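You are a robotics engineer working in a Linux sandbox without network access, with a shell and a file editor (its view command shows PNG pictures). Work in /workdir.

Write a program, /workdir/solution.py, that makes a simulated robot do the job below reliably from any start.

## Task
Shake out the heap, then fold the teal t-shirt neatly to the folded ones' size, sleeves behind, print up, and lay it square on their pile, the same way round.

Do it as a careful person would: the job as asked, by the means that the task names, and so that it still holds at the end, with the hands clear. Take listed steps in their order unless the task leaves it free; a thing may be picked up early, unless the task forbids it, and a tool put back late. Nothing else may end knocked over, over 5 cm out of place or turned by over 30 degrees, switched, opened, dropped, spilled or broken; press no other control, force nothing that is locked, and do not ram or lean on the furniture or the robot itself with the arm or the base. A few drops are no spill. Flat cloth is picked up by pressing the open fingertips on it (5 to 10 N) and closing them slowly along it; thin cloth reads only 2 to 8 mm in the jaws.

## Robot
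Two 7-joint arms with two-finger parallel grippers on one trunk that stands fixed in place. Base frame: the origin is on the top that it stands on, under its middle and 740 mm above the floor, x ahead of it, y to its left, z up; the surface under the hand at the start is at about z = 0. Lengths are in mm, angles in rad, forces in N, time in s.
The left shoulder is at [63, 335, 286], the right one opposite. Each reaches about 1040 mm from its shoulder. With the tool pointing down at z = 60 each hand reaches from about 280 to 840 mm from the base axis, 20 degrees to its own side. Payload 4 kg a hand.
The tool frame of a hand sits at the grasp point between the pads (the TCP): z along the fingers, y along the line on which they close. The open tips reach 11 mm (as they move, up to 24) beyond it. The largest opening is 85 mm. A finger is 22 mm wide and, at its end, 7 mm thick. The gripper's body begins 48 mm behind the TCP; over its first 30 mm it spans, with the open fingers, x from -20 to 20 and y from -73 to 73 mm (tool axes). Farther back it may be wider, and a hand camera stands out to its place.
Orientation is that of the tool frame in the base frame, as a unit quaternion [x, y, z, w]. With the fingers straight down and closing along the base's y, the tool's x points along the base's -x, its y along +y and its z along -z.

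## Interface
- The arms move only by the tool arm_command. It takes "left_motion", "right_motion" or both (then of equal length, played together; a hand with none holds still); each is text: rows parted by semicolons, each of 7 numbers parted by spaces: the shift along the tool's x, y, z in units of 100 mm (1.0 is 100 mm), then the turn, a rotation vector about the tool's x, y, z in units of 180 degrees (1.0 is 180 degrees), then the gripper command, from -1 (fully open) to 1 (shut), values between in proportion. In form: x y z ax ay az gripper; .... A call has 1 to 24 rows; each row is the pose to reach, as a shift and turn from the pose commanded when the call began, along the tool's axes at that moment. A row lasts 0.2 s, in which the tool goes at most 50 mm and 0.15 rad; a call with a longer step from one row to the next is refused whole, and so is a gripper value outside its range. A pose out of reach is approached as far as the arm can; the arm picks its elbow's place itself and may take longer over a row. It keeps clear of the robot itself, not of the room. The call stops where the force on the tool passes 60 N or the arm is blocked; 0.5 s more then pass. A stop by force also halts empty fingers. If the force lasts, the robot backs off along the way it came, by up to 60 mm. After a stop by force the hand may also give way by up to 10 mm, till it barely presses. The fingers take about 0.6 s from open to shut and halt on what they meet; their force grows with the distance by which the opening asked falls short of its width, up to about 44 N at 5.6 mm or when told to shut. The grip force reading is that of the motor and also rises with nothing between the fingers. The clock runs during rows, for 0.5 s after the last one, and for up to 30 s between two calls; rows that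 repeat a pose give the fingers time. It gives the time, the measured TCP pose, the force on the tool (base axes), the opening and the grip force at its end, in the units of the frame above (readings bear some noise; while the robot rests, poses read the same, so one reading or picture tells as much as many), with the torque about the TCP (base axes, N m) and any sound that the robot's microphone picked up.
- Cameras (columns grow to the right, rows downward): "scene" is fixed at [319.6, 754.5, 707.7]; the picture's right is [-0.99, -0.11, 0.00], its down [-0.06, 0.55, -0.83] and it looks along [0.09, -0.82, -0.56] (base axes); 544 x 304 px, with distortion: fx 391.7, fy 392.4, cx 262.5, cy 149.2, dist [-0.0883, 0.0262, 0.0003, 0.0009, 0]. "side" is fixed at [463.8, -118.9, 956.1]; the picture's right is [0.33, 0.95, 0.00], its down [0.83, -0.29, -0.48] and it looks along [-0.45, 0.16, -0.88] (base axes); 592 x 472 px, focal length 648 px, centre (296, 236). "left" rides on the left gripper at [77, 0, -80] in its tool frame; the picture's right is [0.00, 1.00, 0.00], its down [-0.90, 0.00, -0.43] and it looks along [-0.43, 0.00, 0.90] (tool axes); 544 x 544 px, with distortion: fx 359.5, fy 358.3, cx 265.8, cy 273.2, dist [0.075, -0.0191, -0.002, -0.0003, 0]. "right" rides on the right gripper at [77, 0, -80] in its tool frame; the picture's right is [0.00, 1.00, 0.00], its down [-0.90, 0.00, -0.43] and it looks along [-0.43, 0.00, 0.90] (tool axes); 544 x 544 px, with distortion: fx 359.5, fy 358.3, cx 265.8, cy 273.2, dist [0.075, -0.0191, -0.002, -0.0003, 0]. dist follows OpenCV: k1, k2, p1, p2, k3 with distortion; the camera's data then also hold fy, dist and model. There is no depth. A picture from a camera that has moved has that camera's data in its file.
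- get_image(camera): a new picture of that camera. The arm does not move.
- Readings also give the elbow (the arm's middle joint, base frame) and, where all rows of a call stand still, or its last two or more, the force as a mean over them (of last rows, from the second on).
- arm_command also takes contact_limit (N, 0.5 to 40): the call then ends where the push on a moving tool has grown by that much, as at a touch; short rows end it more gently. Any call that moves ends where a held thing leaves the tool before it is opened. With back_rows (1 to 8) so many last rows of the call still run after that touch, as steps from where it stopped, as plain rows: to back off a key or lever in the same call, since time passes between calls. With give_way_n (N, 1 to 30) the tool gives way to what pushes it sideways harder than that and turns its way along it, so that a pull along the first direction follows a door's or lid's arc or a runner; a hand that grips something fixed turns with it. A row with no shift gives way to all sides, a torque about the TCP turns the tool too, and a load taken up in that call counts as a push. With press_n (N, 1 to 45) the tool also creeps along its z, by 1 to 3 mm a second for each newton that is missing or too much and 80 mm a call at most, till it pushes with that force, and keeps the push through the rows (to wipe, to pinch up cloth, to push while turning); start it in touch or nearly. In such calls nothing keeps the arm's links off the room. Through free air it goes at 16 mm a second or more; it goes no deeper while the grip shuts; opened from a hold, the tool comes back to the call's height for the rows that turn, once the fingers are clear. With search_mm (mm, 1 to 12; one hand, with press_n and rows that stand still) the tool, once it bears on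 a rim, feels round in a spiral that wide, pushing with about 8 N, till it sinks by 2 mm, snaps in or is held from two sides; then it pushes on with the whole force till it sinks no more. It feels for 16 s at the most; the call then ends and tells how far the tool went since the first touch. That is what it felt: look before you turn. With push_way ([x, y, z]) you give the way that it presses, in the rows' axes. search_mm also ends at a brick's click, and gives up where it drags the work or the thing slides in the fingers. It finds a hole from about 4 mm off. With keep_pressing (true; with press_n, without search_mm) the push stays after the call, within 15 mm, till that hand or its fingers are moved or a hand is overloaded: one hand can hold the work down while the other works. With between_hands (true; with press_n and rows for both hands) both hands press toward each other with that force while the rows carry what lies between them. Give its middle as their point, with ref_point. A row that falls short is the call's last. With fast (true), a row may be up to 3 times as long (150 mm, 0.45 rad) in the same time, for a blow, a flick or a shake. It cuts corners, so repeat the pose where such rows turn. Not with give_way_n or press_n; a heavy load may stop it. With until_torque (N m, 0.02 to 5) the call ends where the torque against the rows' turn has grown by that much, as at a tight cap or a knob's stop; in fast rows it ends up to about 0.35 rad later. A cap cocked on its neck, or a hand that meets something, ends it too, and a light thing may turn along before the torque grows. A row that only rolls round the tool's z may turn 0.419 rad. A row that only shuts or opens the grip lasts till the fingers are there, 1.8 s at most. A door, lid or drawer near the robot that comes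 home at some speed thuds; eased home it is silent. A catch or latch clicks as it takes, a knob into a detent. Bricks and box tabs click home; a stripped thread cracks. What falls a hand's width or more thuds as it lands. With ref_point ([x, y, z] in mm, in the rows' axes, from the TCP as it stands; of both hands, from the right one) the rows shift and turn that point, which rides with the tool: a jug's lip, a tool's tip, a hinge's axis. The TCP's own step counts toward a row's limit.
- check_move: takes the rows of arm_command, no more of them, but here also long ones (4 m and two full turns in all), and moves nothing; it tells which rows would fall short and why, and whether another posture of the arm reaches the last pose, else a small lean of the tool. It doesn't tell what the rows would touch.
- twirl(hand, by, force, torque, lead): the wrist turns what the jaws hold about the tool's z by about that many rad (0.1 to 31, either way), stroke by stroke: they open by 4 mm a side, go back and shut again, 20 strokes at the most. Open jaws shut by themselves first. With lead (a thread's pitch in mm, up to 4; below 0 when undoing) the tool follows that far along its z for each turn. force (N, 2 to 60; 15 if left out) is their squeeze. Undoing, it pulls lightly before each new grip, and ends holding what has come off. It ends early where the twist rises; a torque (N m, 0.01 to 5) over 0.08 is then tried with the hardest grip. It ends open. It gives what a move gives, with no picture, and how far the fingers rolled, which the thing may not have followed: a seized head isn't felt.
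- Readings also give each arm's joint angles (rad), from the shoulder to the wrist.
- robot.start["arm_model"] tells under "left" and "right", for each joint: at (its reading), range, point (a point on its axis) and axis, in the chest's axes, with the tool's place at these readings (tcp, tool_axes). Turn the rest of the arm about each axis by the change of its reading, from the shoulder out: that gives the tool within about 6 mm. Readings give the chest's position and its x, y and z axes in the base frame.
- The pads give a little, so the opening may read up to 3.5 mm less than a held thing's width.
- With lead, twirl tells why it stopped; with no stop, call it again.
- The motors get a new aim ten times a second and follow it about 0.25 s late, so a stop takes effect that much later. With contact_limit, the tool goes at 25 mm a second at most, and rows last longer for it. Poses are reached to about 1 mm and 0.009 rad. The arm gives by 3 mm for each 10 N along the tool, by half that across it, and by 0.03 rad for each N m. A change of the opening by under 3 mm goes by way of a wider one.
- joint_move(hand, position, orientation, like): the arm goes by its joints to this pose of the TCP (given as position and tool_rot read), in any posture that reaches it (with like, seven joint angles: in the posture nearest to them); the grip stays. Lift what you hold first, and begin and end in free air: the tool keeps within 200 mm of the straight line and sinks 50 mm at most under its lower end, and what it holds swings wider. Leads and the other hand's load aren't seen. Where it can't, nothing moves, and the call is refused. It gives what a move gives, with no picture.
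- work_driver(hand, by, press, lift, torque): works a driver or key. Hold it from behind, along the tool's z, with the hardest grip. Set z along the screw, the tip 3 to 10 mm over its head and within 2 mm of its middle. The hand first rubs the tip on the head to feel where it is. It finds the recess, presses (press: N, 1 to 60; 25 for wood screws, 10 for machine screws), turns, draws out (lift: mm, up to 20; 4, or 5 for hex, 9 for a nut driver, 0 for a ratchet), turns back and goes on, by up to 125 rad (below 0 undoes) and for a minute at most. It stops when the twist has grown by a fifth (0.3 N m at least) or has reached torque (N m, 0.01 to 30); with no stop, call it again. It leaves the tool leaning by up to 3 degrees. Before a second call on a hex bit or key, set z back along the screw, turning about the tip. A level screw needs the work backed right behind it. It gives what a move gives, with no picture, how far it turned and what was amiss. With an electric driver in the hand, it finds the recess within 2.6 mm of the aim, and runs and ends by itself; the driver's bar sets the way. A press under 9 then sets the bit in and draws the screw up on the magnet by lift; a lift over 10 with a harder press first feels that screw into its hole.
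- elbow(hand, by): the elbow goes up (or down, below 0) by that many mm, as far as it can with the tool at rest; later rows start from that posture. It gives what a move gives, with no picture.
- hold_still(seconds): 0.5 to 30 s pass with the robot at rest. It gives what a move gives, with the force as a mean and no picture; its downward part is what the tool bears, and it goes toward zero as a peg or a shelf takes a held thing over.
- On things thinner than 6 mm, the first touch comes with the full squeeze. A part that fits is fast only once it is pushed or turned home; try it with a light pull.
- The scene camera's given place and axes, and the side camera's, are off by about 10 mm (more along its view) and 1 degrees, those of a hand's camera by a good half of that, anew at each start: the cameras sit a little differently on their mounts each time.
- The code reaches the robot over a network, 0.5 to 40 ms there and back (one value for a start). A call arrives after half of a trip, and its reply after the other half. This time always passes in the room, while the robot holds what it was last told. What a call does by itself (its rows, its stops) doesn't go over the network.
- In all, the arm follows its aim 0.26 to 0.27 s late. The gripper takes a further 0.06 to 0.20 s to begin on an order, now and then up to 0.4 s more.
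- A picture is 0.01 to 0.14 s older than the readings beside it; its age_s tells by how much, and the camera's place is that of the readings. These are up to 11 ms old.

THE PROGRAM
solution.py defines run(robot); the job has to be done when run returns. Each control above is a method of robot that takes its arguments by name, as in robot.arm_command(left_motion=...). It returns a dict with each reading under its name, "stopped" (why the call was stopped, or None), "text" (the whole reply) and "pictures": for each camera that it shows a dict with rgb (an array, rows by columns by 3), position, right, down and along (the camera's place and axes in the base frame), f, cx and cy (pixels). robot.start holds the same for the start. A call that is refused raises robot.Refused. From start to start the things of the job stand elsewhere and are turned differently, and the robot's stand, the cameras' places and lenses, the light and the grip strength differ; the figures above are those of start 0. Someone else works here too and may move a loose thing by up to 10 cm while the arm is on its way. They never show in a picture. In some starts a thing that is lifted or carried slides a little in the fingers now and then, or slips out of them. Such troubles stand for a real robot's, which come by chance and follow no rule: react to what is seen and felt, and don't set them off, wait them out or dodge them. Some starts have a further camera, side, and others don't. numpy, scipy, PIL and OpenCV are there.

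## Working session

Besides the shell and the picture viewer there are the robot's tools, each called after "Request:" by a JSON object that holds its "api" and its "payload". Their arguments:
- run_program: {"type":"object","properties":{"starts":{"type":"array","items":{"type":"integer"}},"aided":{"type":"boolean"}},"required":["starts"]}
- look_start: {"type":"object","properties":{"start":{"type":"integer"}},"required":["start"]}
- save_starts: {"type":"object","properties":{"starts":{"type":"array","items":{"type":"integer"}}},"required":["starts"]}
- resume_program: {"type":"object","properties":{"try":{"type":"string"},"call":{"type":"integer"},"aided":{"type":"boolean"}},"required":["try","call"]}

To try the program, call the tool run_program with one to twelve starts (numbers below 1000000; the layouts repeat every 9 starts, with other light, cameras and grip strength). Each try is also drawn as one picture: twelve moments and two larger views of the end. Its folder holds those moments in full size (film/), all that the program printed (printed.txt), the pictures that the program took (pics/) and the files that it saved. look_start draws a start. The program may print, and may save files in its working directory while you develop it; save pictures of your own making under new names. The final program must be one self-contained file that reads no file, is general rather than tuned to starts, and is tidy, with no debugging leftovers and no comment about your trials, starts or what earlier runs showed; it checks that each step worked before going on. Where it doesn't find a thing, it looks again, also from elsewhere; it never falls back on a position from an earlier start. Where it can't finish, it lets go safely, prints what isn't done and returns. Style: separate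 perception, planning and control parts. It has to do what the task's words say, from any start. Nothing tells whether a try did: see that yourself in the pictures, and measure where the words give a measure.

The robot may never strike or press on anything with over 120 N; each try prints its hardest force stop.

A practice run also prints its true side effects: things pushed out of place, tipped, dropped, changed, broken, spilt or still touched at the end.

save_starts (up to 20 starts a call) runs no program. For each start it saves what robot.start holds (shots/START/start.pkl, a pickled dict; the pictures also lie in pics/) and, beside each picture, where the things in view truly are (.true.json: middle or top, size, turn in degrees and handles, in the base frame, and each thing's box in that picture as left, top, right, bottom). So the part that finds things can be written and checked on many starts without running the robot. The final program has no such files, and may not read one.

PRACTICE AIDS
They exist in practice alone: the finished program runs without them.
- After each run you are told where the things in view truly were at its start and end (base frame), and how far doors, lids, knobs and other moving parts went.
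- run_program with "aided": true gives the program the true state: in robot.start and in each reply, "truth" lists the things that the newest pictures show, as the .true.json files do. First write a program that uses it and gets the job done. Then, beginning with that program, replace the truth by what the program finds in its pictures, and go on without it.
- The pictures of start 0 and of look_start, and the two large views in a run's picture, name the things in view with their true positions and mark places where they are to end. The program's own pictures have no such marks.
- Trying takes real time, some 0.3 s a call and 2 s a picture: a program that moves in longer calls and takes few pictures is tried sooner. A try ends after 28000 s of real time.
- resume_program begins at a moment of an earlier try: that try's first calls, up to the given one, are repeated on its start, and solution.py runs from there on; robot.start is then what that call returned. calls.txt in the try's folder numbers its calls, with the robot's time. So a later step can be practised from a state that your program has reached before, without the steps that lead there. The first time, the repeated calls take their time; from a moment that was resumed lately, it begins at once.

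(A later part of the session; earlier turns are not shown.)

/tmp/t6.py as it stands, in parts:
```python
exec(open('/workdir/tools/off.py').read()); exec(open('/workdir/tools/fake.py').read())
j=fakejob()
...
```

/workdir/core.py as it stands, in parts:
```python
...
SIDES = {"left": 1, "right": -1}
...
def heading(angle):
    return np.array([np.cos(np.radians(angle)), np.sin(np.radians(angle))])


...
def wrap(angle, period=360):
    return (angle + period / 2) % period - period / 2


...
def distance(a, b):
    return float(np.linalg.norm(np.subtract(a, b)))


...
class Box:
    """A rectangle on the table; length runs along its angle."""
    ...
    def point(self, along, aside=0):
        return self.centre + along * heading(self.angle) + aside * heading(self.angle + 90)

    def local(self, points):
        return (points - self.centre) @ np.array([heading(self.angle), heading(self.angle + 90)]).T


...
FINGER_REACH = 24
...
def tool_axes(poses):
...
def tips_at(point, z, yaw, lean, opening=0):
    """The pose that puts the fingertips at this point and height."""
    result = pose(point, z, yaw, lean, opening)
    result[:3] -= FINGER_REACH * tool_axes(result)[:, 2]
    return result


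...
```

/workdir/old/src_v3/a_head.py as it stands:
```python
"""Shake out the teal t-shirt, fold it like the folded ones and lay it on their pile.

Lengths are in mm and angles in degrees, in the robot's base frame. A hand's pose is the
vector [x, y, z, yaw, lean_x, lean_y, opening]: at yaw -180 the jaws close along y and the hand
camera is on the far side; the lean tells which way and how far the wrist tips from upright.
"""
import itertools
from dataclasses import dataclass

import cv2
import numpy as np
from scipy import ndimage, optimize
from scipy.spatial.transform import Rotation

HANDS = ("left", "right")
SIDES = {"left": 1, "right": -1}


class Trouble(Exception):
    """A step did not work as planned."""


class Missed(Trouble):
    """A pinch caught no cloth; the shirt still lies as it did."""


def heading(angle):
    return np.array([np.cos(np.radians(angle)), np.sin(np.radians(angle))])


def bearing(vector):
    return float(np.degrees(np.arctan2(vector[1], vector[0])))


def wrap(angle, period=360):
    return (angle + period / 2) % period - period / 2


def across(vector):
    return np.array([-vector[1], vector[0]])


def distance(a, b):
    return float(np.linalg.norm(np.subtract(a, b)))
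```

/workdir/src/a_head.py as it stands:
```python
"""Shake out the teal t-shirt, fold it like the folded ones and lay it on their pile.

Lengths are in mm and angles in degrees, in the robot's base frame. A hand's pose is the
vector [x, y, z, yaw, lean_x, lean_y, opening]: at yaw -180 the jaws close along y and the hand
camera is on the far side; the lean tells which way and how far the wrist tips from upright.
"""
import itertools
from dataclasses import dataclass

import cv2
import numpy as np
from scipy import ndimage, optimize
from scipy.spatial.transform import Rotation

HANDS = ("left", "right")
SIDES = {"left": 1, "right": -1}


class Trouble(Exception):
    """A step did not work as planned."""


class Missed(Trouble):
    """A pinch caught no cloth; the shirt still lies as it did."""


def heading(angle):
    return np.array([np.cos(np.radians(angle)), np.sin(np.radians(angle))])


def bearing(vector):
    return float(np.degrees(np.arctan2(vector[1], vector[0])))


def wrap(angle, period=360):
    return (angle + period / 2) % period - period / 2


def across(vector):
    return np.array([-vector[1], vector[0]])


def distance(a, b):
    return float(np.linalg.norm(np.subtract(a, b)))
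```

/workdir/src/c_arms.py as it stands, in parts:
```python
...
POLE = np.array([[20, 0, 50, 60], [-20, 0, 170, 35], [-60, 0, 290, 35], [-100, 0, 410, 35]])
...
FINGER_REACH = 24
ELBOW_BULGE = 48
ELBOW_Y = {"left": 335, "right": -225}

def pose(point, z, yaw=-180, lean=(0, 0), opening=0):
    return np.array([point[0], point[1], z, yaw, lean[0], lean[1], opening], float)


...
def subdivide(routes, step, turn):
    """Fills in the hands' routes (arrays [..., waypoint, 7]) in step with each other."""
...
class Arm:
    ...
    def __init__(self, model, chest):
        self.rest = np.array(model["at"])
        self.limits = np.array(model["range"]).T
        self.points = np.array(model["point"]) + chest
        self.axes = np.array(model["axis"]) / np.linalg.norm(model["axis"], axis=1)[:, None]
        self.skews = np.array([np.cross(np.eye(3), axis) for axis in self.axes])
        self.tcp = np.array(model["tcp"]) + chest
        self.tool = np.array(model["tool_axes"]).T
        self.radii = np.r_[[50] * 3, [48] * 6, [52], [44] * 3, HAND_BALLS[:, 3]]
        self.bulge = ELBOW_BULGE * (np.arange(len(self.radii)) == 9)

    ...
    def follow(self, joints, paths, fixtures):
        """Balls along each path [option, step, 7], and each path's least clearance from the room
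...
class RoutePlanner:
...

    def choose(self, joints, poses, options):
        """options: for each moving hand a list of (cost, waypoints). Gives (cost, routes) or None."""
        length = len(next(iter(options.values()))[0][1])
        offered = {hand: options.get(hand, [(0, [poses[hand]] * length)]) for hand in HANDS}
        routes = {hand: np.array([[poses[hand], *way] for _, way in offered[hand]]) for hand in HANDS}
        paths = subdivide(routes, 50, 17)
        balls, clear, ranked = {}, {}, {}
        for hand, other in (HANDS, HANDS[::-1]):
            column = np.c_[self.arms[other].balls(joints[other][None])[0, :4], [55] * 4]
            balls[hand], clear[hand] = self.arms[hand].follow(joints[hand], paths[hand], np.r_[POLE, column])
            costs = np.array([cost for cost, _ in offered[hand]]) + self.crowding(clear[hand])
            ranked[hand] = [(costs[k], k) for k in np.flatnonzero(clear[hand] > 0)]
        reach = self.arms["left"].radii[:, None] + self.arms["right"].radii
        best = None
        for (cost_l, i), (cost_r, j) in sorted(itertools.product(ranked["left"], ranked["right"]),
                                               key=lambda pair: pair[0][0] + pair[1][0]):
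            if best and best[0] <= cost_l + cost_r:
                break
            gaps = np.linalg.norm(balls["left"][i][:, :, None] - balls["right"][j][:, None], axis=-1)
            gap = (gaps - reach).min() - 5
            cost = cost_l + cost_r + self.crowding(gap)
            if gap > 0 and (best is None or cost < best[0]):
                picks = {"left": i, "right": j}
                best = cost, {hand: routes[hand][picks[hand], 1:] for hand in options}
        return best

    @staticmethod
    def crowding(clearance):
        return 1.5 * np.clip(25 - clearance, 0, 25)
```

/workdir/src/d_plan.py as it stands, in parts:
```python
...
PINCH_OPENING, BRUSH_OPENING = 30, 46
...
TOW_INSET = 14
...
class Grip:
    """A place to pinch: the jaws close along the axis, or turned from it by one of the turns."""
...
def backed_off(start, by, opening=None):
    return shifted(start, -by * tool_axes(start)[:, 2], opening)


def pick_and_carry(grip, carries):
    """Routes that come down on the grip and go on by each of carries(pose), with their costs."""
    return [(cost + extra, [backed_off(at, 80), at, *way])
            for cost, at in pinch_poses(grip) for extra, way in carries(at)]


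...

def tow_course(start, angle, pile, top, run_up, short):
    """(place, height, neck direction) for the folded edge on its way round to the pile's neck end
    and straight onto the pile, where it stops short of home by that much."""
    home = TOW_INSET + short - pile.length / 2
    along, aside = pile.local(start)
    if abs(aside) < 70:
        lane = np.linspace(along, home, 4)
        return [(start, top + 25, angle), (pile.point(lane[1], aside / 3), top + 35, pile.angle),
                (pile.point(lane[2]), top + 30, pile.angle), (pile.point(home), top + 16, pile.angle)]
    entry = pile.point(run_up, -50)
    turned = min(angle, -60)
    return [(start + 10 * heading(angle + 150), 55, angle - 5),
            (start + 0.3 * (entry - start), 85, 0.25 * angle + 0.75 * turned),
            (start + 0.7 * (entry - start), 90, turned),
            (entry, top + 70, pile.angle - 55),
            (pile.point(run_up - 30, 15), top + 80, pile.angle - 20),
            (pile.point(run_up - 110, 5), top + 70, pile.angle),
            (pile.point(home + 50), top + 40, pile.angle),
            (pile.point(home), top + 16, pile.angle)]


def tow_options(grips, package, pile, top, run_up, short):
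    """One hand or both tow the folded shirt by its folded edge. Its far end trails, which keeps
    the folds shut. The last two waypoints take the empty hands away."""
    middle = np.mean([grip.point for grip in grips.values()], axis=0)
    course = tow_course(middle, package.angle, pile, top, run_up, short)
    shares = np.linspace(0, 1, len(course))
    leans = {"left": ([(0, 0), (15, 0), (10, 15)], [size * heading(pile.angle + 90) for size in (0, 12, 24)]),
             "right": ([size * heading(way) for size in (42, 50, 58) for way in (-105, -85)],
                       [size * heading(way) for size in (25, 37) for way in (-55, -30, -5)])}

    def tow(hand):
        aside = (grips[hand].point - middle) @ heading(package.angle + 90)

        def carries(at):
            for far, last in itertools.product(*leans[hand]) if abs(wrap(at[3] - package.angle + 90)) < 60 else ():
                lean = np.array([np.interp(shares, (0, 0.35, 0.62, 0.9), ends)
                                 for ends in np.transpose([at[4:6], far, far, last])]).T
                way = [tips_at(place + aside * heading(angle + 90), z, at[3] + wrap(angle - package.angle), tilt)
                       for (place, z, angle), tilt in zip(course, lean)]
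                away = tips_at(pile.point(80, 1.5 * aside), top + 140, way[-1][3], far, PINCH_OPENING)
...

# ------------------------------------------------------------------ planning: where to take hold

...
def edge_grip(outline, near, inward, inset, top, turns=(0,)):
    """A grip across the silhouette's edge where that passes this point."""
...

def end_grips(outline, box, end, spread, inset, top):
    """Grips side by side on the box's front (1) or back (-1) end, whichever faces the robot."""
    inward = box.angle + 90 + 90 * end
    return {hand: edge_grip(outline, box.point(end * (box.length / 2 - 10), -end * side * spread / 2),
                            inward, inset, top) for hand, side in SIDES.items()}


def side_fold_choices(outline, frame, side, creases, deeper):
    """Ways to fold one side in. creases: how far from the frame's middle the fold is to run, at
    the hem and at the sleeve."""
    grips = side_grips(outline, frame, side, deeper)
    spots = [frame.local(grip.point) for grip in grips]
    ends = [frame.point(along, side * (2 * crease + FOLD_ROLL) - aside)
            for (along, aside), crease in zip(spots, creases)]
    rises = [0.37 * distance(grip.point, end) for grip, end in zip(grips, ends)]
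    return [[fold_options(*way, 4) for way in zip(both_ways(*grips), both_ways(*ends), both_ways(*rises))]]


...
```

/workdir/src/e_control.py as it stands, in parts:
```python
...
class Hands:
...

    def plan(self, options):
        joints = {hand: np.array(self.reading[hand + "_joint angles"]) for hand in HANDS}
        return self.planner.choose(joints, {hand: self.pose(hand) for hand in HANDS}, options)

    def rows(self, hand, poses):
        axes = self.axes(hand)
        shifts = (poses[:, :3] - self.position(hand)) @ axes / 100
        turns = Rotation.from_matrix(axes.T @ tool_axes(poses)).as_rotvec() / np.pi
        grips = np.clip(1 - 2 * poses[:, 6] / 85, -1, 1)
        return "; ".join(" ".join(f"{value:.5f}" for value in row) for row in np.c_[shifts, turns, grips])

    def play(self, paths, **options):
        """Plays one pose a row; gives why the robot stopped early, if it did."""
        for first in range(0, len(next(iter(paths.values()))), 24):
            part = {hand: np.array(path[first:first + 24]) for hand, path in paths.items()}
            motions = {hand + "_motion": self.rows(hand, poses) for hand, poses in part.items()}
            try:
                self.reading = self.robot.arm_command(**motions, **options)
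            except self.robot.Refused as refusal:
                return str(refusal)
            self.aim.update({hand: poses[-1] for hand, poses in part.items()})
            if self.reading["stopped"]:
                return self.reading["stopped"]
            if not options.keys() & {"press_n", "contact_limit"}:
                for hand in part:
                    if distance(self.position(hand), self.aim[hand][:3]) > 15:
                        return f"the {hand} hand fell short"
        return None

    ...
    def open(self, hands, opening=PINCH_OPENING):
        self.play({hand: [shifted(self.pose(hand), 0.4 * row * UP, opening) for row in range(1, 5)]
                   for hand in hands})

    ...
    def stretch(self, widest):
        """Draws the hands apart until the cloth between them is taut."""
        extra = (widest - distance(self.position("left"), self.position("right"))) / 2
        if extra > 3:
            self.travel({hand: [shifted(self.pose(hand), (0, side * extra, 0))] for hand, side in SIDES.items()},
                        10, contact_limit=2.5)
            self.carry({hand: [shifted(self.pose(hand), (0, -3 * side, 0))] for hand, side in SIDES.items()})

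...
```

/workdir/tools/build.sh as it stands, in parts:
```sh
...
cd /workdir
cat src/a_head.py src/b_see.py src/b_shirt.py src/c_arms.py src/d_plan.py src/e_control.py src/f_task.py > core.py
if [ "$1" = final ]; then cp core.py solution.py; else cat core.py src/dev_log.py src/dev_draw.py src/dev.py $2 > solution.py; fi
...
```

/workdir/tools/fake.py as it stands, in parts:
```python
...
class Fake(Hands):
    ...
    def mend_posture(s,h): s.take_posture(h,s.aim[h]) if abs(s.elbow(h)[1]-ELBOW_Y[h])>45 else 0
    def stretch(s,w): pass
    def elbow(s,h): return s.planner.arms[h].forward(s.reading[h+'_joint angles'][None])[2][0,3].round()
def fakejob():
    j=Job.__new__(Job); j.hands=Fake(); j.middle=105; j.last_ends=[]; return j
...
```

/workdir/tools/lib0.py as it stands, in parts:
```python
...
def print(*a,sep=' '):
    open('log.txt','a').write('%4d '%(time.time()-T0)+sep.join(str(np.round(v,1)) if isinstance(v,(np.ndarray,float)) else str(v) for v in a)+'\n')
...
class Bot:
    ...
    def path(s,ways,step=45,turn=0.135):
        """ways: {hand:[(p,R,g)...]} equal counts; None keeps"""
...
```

```bash
cd /workdir && python3 - <<'E'
import re
p='src/c_arms.py'; s=open(p).read()
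a=s.index('    def choose(self, joints, poses, options):'); b=s.index('    @staticmethod\n    def crowding')
s=s[:a]+'''    def choose(self, joints, poses, options):
        """options: for each moving hand a list of (cost, waypoints). Yields (cost, routes): first the
        cheapest pair, then others that keep the arms ever farther apart."""
        length = len(next(iter(options.values()))[0][1])
        offered = {hand: options.get(hand, [(0, [poses[hand]] * length)]) for hand in HANDS}
        routes = {hand: np.array([[poses[hand], *way] for _, way in offered[hand]]) for hand in HANDS}
        paths = subdivide(routes, 50, 17)
        balls, ranked = {}, {}
        for hand, other in (HANDS, HANDS[::-1]):
            column = np.c_[self.arms[other].balls(joints[other][None])[0, :4], [55] * 4]
            balls[hand], clear = self.arms[hand].follow(joints[hand], paths[hand], np.r_[POLE, column])
            elbow_out = np.maximum(ELBOW_EASY_Y - balls[hand][:, :, ELBOW_BALL, 1].min(1), 0)
            costs = np.array([cost for cost, _ in offered[hand]]) + self.crowding(clear) + 0.4 * elbow_out
            ranked[hand] = [(costs[k], k) for k in np.flatnonzero(clear > 0)]
        pairs = sorted((cost_l + cost_r, i, j) for cost_l, i in ranked["left"] for cost_r, j in ranked["right"])
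        reach = self.arms["left"].radii[:, None] + self.arms["right"].radii

        @functools.cache
        def gap(i, j):
            return (np.linalg.norm(balls["left"][i][:, :, None] - balls["right"][j][:, None], axis=-1) - reach).min()

        for margin in range(5, 40, 6):
            best = None
            for cost, i, j in pairs:
                if best and best[0] <= cost:
                    break
                if gap(i, j) > margin:
                    best = min(best or (np.inf,), (cost + self.crowding(gap(i, j) - 5), i, j))
            if best is None:
                return
            picks = dict(zip(HANDS, best[1:]))
            yield best[0], {hand: routes[hand][picks[hand], 1:] for hand in options}
            pairs = [pair for pair in pairs if pair[1:] != best[1:]]

'''+s[b:]
s=s.replace('ELBOW_BULGE = 48\n','ELBOW_BALL, ELBOW_BULGE = 9, 48\nELBOW_EASY_Y, ELBOW_LAST_Y = -275, -315\n').replace('np.arange(len(self.radii)) == 9','np.arange(len(self.radii)) == ELBOW_BALL')
open(p,'w').write(s)

p='src/a_head.py'; s=open(p).read()
s=s.replace('import itertools\n','import functools\nimport itertools\nimport re\n')
open(p,'w').write(s)

p='src/e_control.py'; s=open(p).read()
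a=s.index('    def plan(self, options):'); b=s.index('    def rows(self')
s=s[:a]+'''    def plan(self, options):
        """(cost, routes) of the best options that the robot confirms it can follow, or None."""
        joints = {hand: np.array(self.reading[hand + "_joint angles"]) for hand in HANDS}
        plans = self.planner.choose(joints, {hand: self.pose(hand) for hand in HANDS}, options)
        return next((plan for plan in plans if self.can_follow(plan[1])), None)

    def can_follow(self, routes):
        paths = subdivide({hand: np.array([self.pose(hand), *route]) for hand, route in routes.items()}, 250, 50)
        count = len(next(iter(paths.values())))
        kept = np.linspace(0, count - 1, min(count, 24)).round().astype(int)
        try:
            verdict = self.robot.check_move(**self.motions({hand: path[kept] for hand, path in paths.items()}))["text"]
        except self.robot.Refused:
            return True
        misses = [float(miss) for miss in re.findall(r"short by ([\\d.]+) mm", verdict)]
        return "fall short" not in verdict or "meet" not in verdict and max(misses, default=np.inf) < 8

    def motions(self, paths):
        return {hand + "_motion": self.rows(hand, poses) for hand, poses in paths.items()}

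'''+s[b:]
s=s.replace('''            motions = {hand + "_motion": self.rows(hand, poses) for hand, poses in part.items()}
''','').replace('self.robot.arm_command(**motions, **options)','self.robot.arm_command(**self.motions(part), **options)')
open(p,'w').write(s)
E
grep -rh -i "meet" runs/027*/log.txt runs/0[01]*/log.txt | cut -c1-600 | head -5; python3 --version; grep -n "check_move" runs/010_start0/solution.py | head
```

```text
2416   play [] the left hand fell short | left hand out of reach, approached as far as the arm can: row 6 (row 6: the arm would meet the other arm; short by 12.0 mm and 0.035 rad)
2432   play [] the left hand fell short | left hand out of reach, approached as far as the arm can: row 2 (row 2: the arm would meet the other arm; short by 37.0 mm and 0.0 rad)
Python 3.13.15
312:        try: t=robot.check_move(**{h+'_motion':H.rows(h,paths[h][0]) for h in HANDS})['text']
```

```bash
cd /workdir && python3 - <<'E'
p='src/e_control.py'; s=open(p).read()
s=s.replace('''        misses = [float(miss) for miss in re.findall(r"short by ([\\d.]+) mm", verdict)]
        return "fall short" not in verdict or "meet" not in verdict and max(misses, default=np.inf) < 8
''','''        return all(float(miss) < 8 for miss in re.findall(r"short by ([\\d.]+) mm", verdict))
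''')
s=s.replace('''                        10, contact_limit=2.5)''','''                        4, contact_limit=2.2)''')
open(p,'w').write(s)
p='tools/fake.py'; s=open(p).read()
s=s.replace("    def stretch(s,w): pass\n","    def stretch(s,w): pass\n    def can_follow(s,r): return True\n")
open(p,'w').write(s)
E
cat tools/off.py; cat /tmp/t6.py; grep -h "open\|pinch\|neat\|PILE" runs/027_start{21,20,29,27,28}/log.txt | grep -A7 -B1 "PILE" | cut -c1-210 | grep -v "^--" | awk 'NR<200' | grep -v "open ('l', \[4[23]" | tail -75
```

```text
"""offline helpers"""
import pickle,glob,re
exec(open('/workdir/core.py').read(),globals()); exec(open('/workdir/src/dev_draw.py').read(),globals())
np.set_printoptions(suppress=True,linewidth=200,precision=1)
def load(f):
    d=pickle.load(open(f,'rb')); vs=[]
    for v in d['views']:
        o=View.__new__(View); o.__dict__.update(v); vs.append(o)
    return vs,d
exec(open('/workdir/tools/off.py').read()); exec(open('/workdir/tools/fake.py').read())
j=fakejob()
for r,n in (('18',11),('19',9),('20',9),('21',7),('24',13),('27',7),('28',9),('28',14),('29',7)):
    vs,d=load('/workdir/runs/027_start%s/s%02d.pkl'%(r,n)); o,_=find_shirt(vs,6); strip=fit_box(o.mask,180); t=time.process_time()
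    for k,ch in enumerate(half_fold_choices(o,strip,216,0)):
        p=j.hands.plan(ch[0])
        if p: print(r,k,round(p[0]),round(time.process_time()-t,1),*[v[[1,2,-2],:6].round().astype(int).tolist() for v in p[1].values()],sep=' '); break
    else: print(r,'none')
 629   open ('l', [588, 395, 34, -92, 0, 0], 4.0) ('r', [591, -86, 32, -91, 0, 0], 3.2)
 739  pinch 4s ('l', [385, 51, 26, -219, 0, 0], 2.0, 6.3) ('r', [575, -106, 26, -219, -1, 0], 2.6, 6.4)
 883   open ('l', [591, 286, 34, -269, 0, 0], 2.0) ('r', [586, -45, 31, -269, 0, 0], 2.6)
 997  pinch 8s ('l', [585, -27, 27, -179, 0, 0], 3.2, 7.3) ('r', [313, -33, 26, -178, 0, 0], 7.4, 6.7)
1871   open ('l', [582, 191, 46, -269, 12, 15], 2.1) ('r', [568, 52, 46, -270, -17, 0], 2.5)
1919 PILE [125.1, 531.7] 21.3 215.5 176.8 34.4 [-1.2, 6.7, 3.8, -0.2, -0.2, 0.2]
1929   neat True fill 0.96 stray 4 flower [13.7, -0.9] off [195.7, -522.1] -17.4
2127  pinch 10s ('l', [404, 177, 32, -86, -1, 18], 8.1, 6.1) ('r', [413, 46, 32, -86, 0, 0], 2.9, 7.5)
2312   open ('l', [54, 576, 84, -69, 0, 0], 6.9) ('r', [115, 448, 79, -69, 32, -19], 2.5)
2363   neat True fill 0.97 stray 4 flower [11.1, -1.9] off [39.2, 2.6] 0.3
2437  pinch 4s ('l', [88, 523, 72, -69, -4, 9], 3.0, 7.2)
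2467   open ('l', [34, 508, 79, -68, -9, 23], 2.4)
2502   neat True fill 0.97 stray 7 flower [-28.4, -1.7] off [12.2, 4.7] 3.2
4498 END 550.2 {'name': 'teal t-shirt', 'centre': [538.0, 115.0, 11.0], 'corners': [[439.0, 260.0, 15.0], [426.0, -29.0, 6.0], [621.0, -89.0, 13.0], [601.0, 375.0, 33.0]], 'top_z': 37.0, 'own_corners': [[613.0,
  35 PILE [182.8, 534.6] 28.7 214.3 174.7 33.3 [0.5, -1.0, -1.8, 0.2, 0.1, 0.1]
  99  pinch 4s ('l', [281, 78, 29, -239, 0, 0], 2.7, 8.0)
 383  pinch 9s ('l', [396, 392, 29, -91, 0, 0], 3.0, 5.7) ('r', [380, 26, 27, -91, 0, 0], 7.1, 6.1)
 587   open ('l', [588, 339, 32, -89, 0, 0], 3.0) ('r', [588, -92, 33, -89, 0, 0], 1.6)
 765  pinch 9s ('l', [396, 35, 27, -210, 0, 0], 7.2, 7.5) ('r', [593, -88, 27, -211, 0, 0], 5.9, 7.0)
 923   open ('l', [585, 267, 32, -269, 0, 0], 4.0) ('r', [588, -25, 34, -269, 0, 0], 3.2)
1041  pinch 8s ('l', [608, 268, 28, -164, -10, -3], 7.5, 8.4) ('r', [193, 148, 26, -164, 0, 0], 5.8, 5.5)
2451   open ('l', [549, 178, 44, -265, 11, 16], 2.2) ('r', [542, 43, 42, -265, 0, 0], 4.3)
2490 PILE [183.3, 535.1] 28.8 214.1 175.2 33.3 [0.5, -1.0, -1.8, 0.2, 0.1, 0.1]
2499   neat True fill 0.95 stray 2 flower [29.2, 12.2] off [37.0, -519.9] -23.1
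2499   neat False fill 0.95 stray 7 flower [28.5, 4.9] off [34.5, -519.9] -117.1
2499 TROUBLE the shirt is not folded neatly
2499   open ('l', [357, 121, 493, -180, -15, 0], 85.3) ('r', [440, -160, 240, -180, 0, 0], 30.5)
2583  pinch 5s ('l', [379, 153, 32, -134, 0, 0], 1.6, 6.1)
2621   open ('l', [401, 110, 403, -179, -21, 0], 0.0) ('r', [440, -160, 241, -180, 0, 0], 30.5)
2710  pinch 4s ('l', [410, 33, 29, -84, 0, 0], 3.1, 5.9)
4625 END 543.2 {'name': 'teal t-shirt', 'centre': [528.0, 168.0, 7.0], 'corners': [[335.0, 66.0, 15.0], [612.0, -88.0, 12.0], [645.0, 325.0, 29.0], [377.0, 359.0, 7.0]], 'top_z': 41.0, 'own_corners': [[343.0, 6
  41 PILE [179.8, 534.1] 28.8 216.4 176.9 37.1 [0.6, 1.4, 5.7, -0.3, 0.1, -0.0]
 105  pinch 4s ('l', [103, -40, 29, -243, 12, -24], 2.2, 7.1)
 397  pinch 13s ('l', [422, 396, 28, -94, 0, 0], 2.4, 5.9) ('r', [394, -7, 27, -94, 0, 0], 5.3, 5.7)
 589   open ('l', [587, 438, 32, -90, 0, 0], 2.4) ('r', [588, -90, 33, -90, 0, 0], 4.2)
 794  pinch 9s ('l', [408, 64, 26, -209, 0, 0], 3.9, 7.4) ('r', [595, -45, 29, -209, 0, 0], 5.8, 6.6)
 959   open ('l', [584, 287, 30, -268, 1, 0], 3.9) ('r', [587, -46, 33, -268, 1, 0], 3.1)
1038  pinch 4s ('l', [608, -17, 30, -167, -10, -2], 4.6, 5.5) ('r', [378, -76, 26, -167, 0, 0], 2.8, 5.9)
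1897   open ('l', [593, 169, 43, -270, 0, 0], 1.9) ('r', [597, 32, 40, -270, 0, -15], 3.9)
1941 PILE [179.7, 534.4] 28.8 217.7 176.7 37.1 [0.6, 1.4, 5.7, -0.3, 0.1, -0.0]
1951   neat True fill 0.95 stray 2 flower [28.2, -10.2] off [82.5, -530.3] -24.9
1951   neat True fill 0.95 stray 2 flower [28.2, -10.2] off [82.5, -530.3] -24.9
1951 TROUBLE the shirt is not folded neatly
1951   open ('l', [356, 120, 493, -180, -15, 0], 85.3) ('r', [441, -160, 240, -180, 0, 0], 30.0)
2093  pinch 8s ('l', [602, 44, 33, -133, 0, 0], 4.7, 6.9)
2378  pinch 8s ('l', [427, 398, 26, -85, 0, 0], 7.0, 5.9) ('r', [456, 16, 31, -84, 0, 0], 6.1, 6.7)
4596 END 544.4 {'name': 'teal t-shirt', 'centre': [536.0, 96.0, 12.0], 'corners': [[482.0, -58.0, 10.0], [616.0, -104.0, 8.0], [625.0, 353.0, 11.0], [434.0, 233.0, 11.0]], 'top_z': 40.0, 'own_corners': [[437.0,
  39 PILE [170.8, 535.7] 20.8 215.6 174.9 34.9 [-1.1, 0.6, 5.4, -0.1, 0.1, -0.0]
 105  pinch 4s ('l', [105, -34, 28, -244, 11, -24], 2.8, 7.7)
 362  pinch 9s ('l', [448, 414, 26, -100, 0, 0], 6.1, 7.8) ('r', [383, 2, 27, -99, 0, 0], 3.5, 6.4)
 563   open ('l', [586, 391, 38, -90, 0, 0], 6.1) ('r', [586, -87, 30, -91, 0, 0], 3.5)
 696  pinch 3s ('l', [384, 40, 26, -211, 0, 0], 3.0, 6.2) ('r', [603, -92, 27, -212, 0, 0], 2.1, 7.5)
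 890   open ('l', [584, 284, 30, -270, 0, 0], 3.0) ('r', [591, -41, 35, -270, 0, 0], 2.1)
1017  pinch 9s ('l', [595, -20, 26, -180, 0, 0], 3.1, 6.3) ('r', [321, -16, 26, -180, 0, 0], 5.2, 7.1)
1829   open ('l', [537, 196, 42, -270, 12, 15], 3.7) ('r', [532, 58, 41, -270, 0, 0], 2.9)
1896 PILE [170.5, 535.7] 20.7 216.6 175.1 34.9 [-1.1, 0.6, 5.4, -0.1, 0.1, -0.0]
1907   neat True fill 0.95 stray 2 flower [22.0, -0.1] off [122.2, -484.2] -19.3
2072  pinch 9s ('l', [382, 191, 31, -89, -1, 18], 7.0, 5.9) ('r', [375, 60, 32, -89, 0, 0], 7.0, 6.7)
2293   open ('l', [59, 565, 85, -69, 0, 0], 6.0) ('r', [120, 435, 80, -70, 32, -19], 5.5)
2346   neat True fill 0.97 stray 2 flower [1.0, -2.0] off [-8.7, 0.2] -0.8
2346 END 320.7 {'name': 'teal t-shirt', 'centre': [160.0, 526.0, 55.0], 'corners': [[43.0, 576.0, 59.0], [95.0, 424.0, 50.0], [286.0, 494.0, 61.0], [225.0, 648.0, 55.0]], 'top_z': 90.0, 'own_corners': [[237.0, 
  44 PILE [200.8, 528.9] 11.0 216.9 174.4 36.6 [4.5, 1.4, 6.9, -0.5, 0.4, -0.1]
 116  pinch 4s ('l', [108, -38, 29, -241, 12, -23], 2.4, 7.4)
 363  pinch 8s ('l', [449, 400, 27, -99, -1, 0], 6.1, 7.3) ('r', [390, -9, 26, -99, 0, 0], 3.4, 6.6)
 495   open ('l', [362, 359, 478, -91, 0, 0], 0.0) ('r', [407, 120, 89, -91, 0, 0], 3.3)
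 708  pinch 9s ('l', [406, 219, 28, -85, 0, 0], 3.6, 5.5) ('r', [425, -69, 27, -84, 0, 0], 6.3, 7.2)
 907   open ('l', [587, 321, 32, -89, 0, 0], 3.6) ('r', [591, -78, 32, -89, 0, 0], 2.8)
1066  pinch 9s ('l', [536, 332, 26, -110, 0, 0], 5.8, 6.9) ('r', [417, 18, 27, -111, 0, 0], 2.4, 5.1)
3730   open ('l', [545, 179, 49, -93, 12, -1], 2.4) ('r', [543, 50, 45, -273, 12, -1], 3.3)
3782 PILE [200.2, 529.9] 11.3 217.3 174.9 36.6 [4.5, 1.4, 6.9, -0.5, 0.4, -0.1]
3786   neat True fill 0.96 stray 2 flower [13.3, -1.1] off [166.9, -458.2] -16.7
4008  pinch 9s ('l', [376, 187, 33, -95, 2, 18], 6.4, 7.2) ('r', [369, 59, 32, -96, 0, 0], 6.9, 6.2)
4297   open ('l', [95, 576, 84, -79, 0, 0], 2.4) ('r', [132, 441, 78, -79, 32, -19], 4.7)
4357   neat True fill 0.96 stray 5 flower [-10.0, -4.7] off [-3.8, -6.3] -5.1
4357 END 525.7 {'name': 'teal t-shirt', 'centre': [191.0, 524.0, 54.0], 'corners': [[92.0, 597.0, 47.0], [111.0, 428.0, 50.0], [298.0, 446.0, 48.0], [290.0, 620.0, 45.0]], 'top_z': 82.0, 'own_corners': [[281.0,
```

```bash
cd /workdir && python3 - <<'E'
p='src/d_plan.py'; s=open(p).read()
a=s.index('def tow_course('); b=s.index('# ------------------------------------------------------------------ planning: where to take hold')
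s=s[:a]+'''def tow_course(start, angle, pile, top, run_up, short):
    """(place, height, neck direction) for the folded edge on its way round to the pile's neck end
    and straight onto the pile, where it stops short of home by that much."""
    end = TOW_INSET + short - pile.length / 2
    along, aside = pile.local(start)
    if abs(aside) < 70:
        lane = np.linspace(along, end, 4)
        return [(start, top + 25, angle), (pile.point(lane[1], aside / 3), top + 35, pile.angle),
                (pile.point(lane[2]), top + 30, pile.angle), (pile.point(end), top + 16, pile.angle)]
    entry = pile.point(run_up, -50)
    turned = min(angle, -60)
    return [(start + 10 * heading(angle + 150), 55, angle - 5),
            (start + (entry - start) * (0, 0.3), 85, 0.25 * angle + 0.75 * turned),
            (start + (entry - start) * (0.6, 0.7), 90, turned),
            (entry, top + 70, pile.angle - 55),
            (pile.point(run_up - 30, 15), top + 80, pile.angle - 20),
            (pile.point(run_up - 110, 5), top + 70, pile.angle),
            (pile.point(end + 40), top + 40, pile.angle),
            (pile.point(end), top + 16, pile.angle)]


def tow_options(grips, package, pile, top, run_up, short):
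    """Both hands tow the folded shirt by its folded edge. Its far end trails, which keeps the folds
    shut. In the last two waypoints the right hand goes away empty while the left holds on."""
    spots = {hand: package.local(grip.point) for hand, grip in grips.items()}
    middle = package.point(np.mean([along for along, _ in spots.values()]))
    course = tow_course(middle, package.angle, pile, top, run_up, short)
    shares = np.linspace(0, 1, len(course))
    leans = {"left": ([(0, 0), (15, 0), (10, 15)], [size * heading(pile.angle + 90) for size in (0, 12, 24)]),
             "right": ([size * heading(way) for size in (42, 50, 58) for way in (-105, -85)],
                       [size * heading(way) for size in (25, 37, 48) for way in (-55, -30, -5)])}

    def tow(hand):
        aside = spots[hand][1]

        def carries(at):
            for far, last in itertools.product(*leans[hand]) if abs(wrap(at[3] - package.angle + 90)) < 60 else ():
                lean = np.array([np.interp(shares, (0, 0.35, 0.62, 0.9), ends)
                                 for ends in np.transpose([at[4:6], far, far, last])]).T
                way = [tips_at(place + aside * heading(angle + 90), z, at[3] + wrap(angle - package.angle), tilt)
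                       for (place, z, angle), tilt in zip(course, lean)]
                away = tips_at(pile.point(110, 1.5 * aside), top + 140, way[-1][3], far, PINCH_OPENING)
                rest = [backed_off(way[-1], 55, PINCH_OPENING), away] if hand == "right" else [way[-1]] * 2
                yield 0.3 * np.linalg.norm([far, last], axis=1).sum(), [*way, *rest]
        return carries

    return {hand: pick_and_carry(grip, tow(hand)) for hand, grip in grips.items()}


def home_options(held, pile, top):
    """The left hand alone draws the folded edge along the pile to its end; then it goes away empty."""
    _, aside = pile.local(held[:2] + FINGER_REACH * tool_axes(held)[:2, 2])
    ends = [tips_at(pile.point(TOW_INSET - pile.length / 2, aside), top + 16, held[3], lean * heading(pile.angle + 90))
            for lean in (0, 12, 24, 33)]
    return {"left": [(distance(end[4:6], held[4:6]), [
        end, backed_off(end, 55, PINCH_OPENING), pose(pile.point(110, 70), top + 170, end[3], opening=PINCH_OPENING)])
        for end in ends]}


'''+s[b:]
a=s.index('def end_grips('); b=s.index('def side_fold_choices')
s=s[:a]+'''def end_grips(outline, box, end, spread, inset, top, off_middle=0):
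    """Grips side by side on the box's front (1) or back (-1) end, whichever faces the robot."""
    inward = box.angle + 90 + 90 * end
    return {hand: edge_grip(outline, box.point(end * (box.length / 2 - 10), off_middle - end * side * spread / 2),
                            inward, inset, top) for hand, side in SIDES.items()}


'''+s[b:]
open(p,'w').write(s)
E
cat > /tmp/t7.py <<'E'
import sys
exec(open('/workdir/tools/off.py').read()); exec(open('/workdir/tools/fake.py').read())
j=fakejob()
piles=[Box(np.array(p[:2],float),p[2],216,175) for p in [(171,535,21),(201,530,11),(183,535,29),(125,531,22),(140,521,17.5),(114,512,15),(153,530,17),(156,521,9),(149,540,12)]]
pk=Box(np.array([368.,115]),0,220,184)
for pile in piles[int(sys.argv[1])::2]:
  for al,ar in ((65,-65),(52,-52),(38,-67),(25,-75)):
    out=[]
    for run_up in (190,150):
      for short in (0,15,30,45,60,90):
        grips={'left':Grip(pk.point(-93,al),0,14),'right':Grip(pk.point(-93,ar),0,14)}
        p=j.hands.plan(tow_options(grips,pk,pile,42,run_up,short))
        if p: out.append((run_up,short,round(p[0]),p[1]['right'][-3,4:6].round().tolist(),p[1]['left'][-3,4:6].round().tolist())); break
    print(pile.centre,pile.angle,(al,ar),*out,flush=True)
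E
cat src/a_head.py src/b_see.py src/b_shirt.py src/c_arms.py src/d_plan.py src/e_control.py src/f_task.py > core.py; export OMP_NUM_THREADS=1 OPENBLAS_NUM_THREADS=1; time (python3 /tmp/t7.py 0 > /tmp/a0 & python3 /tmp/t7.py 1 > /tmp/a1; wait); cat /tmp/a0 /tmp/a1
```

```text
[171. 535.] 21 (65, -65) (190, 0, 62, [42.0, -24.0], [-0.0, 0.0]) (150, 0, 63, [42.0, -24.0], [-0.0, 0.0])
[171. 535.] 21 (52, -52) (190, 0, 81, [22.0, -12.0], [-4.0, 11.0]) (150, 0, 81, [22.0, -12.0], [-4.0, 11.0])
[171. 535.] 21 (38, -67) (190, 0, 77, [42.0, -24.0], [-4.0, 11.0]) (150, 0, 79, [42.0, -24.0], [-4.0, 11.0])
[171. 535.] 21 (25, -75) (190, 0, 86, [42.0, -24.0], [-4.0, 11.0]) (150, 0, 86, [42.0, -24.0], [-4.0, 11.0])
[183. 535.] 29 (65, -65) (190, 0, 48, [32.0, -18.0], [-6.0, 10.0]) (150, 0, 48, [32.0, -18.0], [-6.0, 10.0])
[183. 535.] 29 (52, -52) (190, 0, 72, [32.0, -18.0], [-6.0, 10.0]) (150, 0, 72, [32.0, -18.0], [-6.0, 10.0])
[183. 535.] 29 (38, -67) (190, 0, 57, [32.0, -18.0], [-6.0, 10.0]) (150, 0, 59, [32.0, -18.0], [-6.0, 10.0])
[183. 535.] 29 (25, -75) (190, 0, 61, [32.0, -18.0], [-6.0, 10.0]) (150, 0, 61, [32.0, -18.0], [-6.0, 10.0])
[140. 521.] 17.5 (65, -65) (190, 30, 78, [42.0, -24.0], [-0.0, 0.0]) (150, 30, 78, [42.0, -24.0], [-0.0, 0.0])
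[140. 521.] 17.5 (52, -52) (190, 15, 103, [22.0, -12.0], [-4.0, 11.0]) (150, 15, 103, [22.0, -12.0], [-4.0, 11.0])
[140. 521.] 17.5 (38, -67) (190, 30, 90, [42.0, -24.0], [-4.0, 11.0]) (150, 30, 90, [42.0, -24.0], [-4.0, 11.0])
[140. 521.] 17.5 (25, -75) (190, 30, 100, [42.0, -24.0], [-4.0, 11.0]) (150, 30, 100, [42.0, -24.0], [-4.0, 11.0])
[153. 530.] 17 (65, -65) (190, 15, 73, [22.0, -12.0], [-0.0, 0.0]) (150, 15, 73, [22.0, -12.0], [-0.0, 0.0])
[153. 530.] 17 (52, -52) (190, 0, 97, [22.0, -12.0], [-4.0, 11.0]) (150, 0, 97, [22.0, -12.0], [-4.0, 11.0])
[153. 530.] 17 (38, -67) (190, 15, 87, [22.0, -12.0], [-4.0, 11.0]) (150, 15, 87, [22.0, -12.0], [-4.0, 11.0])
[153. 530.] 17 (25, -75) (190, 15, 98, [42.0, -24.0], [-4.0, 11.0]) (150, 15, 98, [42.0, -24.0], [-4.0, 11.0])
[149. 540.] 12 (65, -65) (190, 0, 75, [22.0, -12.0], [-0.0, 0.0]) (150, 0, 75, [22.0, -12.0], [-0.0, 0.0])
[149. 540.] 12 (52, -52) (190, 0, 77, [32.0, -18.0], [-0.0, 0.0]) (150, 0, 77, [32.0, -18.0], [-0.0, 0.0])
[149. 540.] 12 (38, -67) (190, 0, 90, [22.0, -12.0], [-2.0, 12.0]) (150, 0, 90, [22.0, -12.0], [-2.0, 12.0])
[149. 540.] 12 (25, -75) (190, 0, 111, [32.0, -18.0], [-2.0, 12.0]) (150, 0, 111, [32.0, -18.0], [-2.0, 12.0])
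[201. 530.] 11 (65, -65) (190, 0, 45, [32.0, -18.0], [-0.0, 0.0]) (150, 0, 45, [32.0, -18.0], [-0.0, 0.0])
[201. 530.] 11 (52, -52) (190, 0, 68, [32.0, -18.0], [-0.0, 0.0]) (150, 0, 68, [32.0, -18.0], [-0.0, 0.0])
[201. 530.] 11 (38, -67) (190, 0, 54, [22.0, -12.0], [-2.0, 12.0]) (150, 0, 56, [22.0, -12.0], [-2.0, 12.0])
[201. 530.] 11 (25, -75) (190, 0, 63, [32.0, -18.0], [-2.0, 12.0]) (150, 0, 63, [32.0, -18.0], [-2.0, 12.0])
[125. 531.] 22 (65, -65) (190, 30, 81, [22.0, -12.0], [-0.0, 0.0]) (150, 30, 81, [22.0, -12.0], [-0.0, 0.0])
[125. 531.] 22 (52, -52) (190, 15, 104, [22.0, -12.0], [-4.0, 11.0]) (150, 15, 104, [22.0, -12.0], [-4.0, 11.0])
[125. 531.] 22 (38, -67) (190, 30, 95, [22.0, -12.0], [-4.0, 11.0]) (150, 30, 95, [22.0, -12.0], [-4.0, 11.0])
[125. 531.] 22 (25, -75) (190, 30, 105, [42.0, -24.0], [-4.0, 11.0]) (150, 30, 105, [42.0, -24.0], [-4.0, 11.0])
[114. 512.] 15 (65, -65) (190, 60, 77, [42.0, -24.0], [-0.0, 0.0]) (150, 60, 77, [42.0, -24.0], [-0.0, 0.0])
[114. 512.] 15 (52, -52) (190, 45, 100, [22.0, -12.0], [-3.0, 12.0]) (150, 45, 100, [22.0, -12.0], [-3.0, 12.0])
[114. 512.] 15 (38, -67) (190, 60, 89, [42.0, -24.0], [-3.0, 12.0]) (150, 60, 89, [42.0, -24.0], [-3.0, 12.0])
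[114. 512.] 15 (25, -75) (190, 60, 100, [42.0, -24.0], [-3.0, 12.0]) (150, 60, 100, [42.0, -24.0], [-3.0, 12.0])
[156. 521.] 9 (65, -65) (190, 15, 78, [22.0, -12.0], [-0.0, 0.0]) (150, 15, 78, [22.0, -12.0], [-0.0, 0.0])
[156. 521.] 9 (52, -52) (190, 0, 95, [22.0, -12.0], [-2.0, 12.0]) (150, 0, 95, [22.0, -12.0], [-2.0, 12.0])
[156. 521.] 9 (38, -67) (190, 15, 92, [22.0, -12.0], [-2.0, 12.0]) (150, 15, 92, [22.0, -12.0], [-2.0, 12.0])
[156. 521.] 9 (25, -75) (190, 15, 109, [42.0, -24.0], [-2.0, 12.0]) (150, 15, 109, [42.0, -24.0], [-2.0, 12.0])
real	1m47.518s
user	3m14.997s
sys	0m6.624s
```

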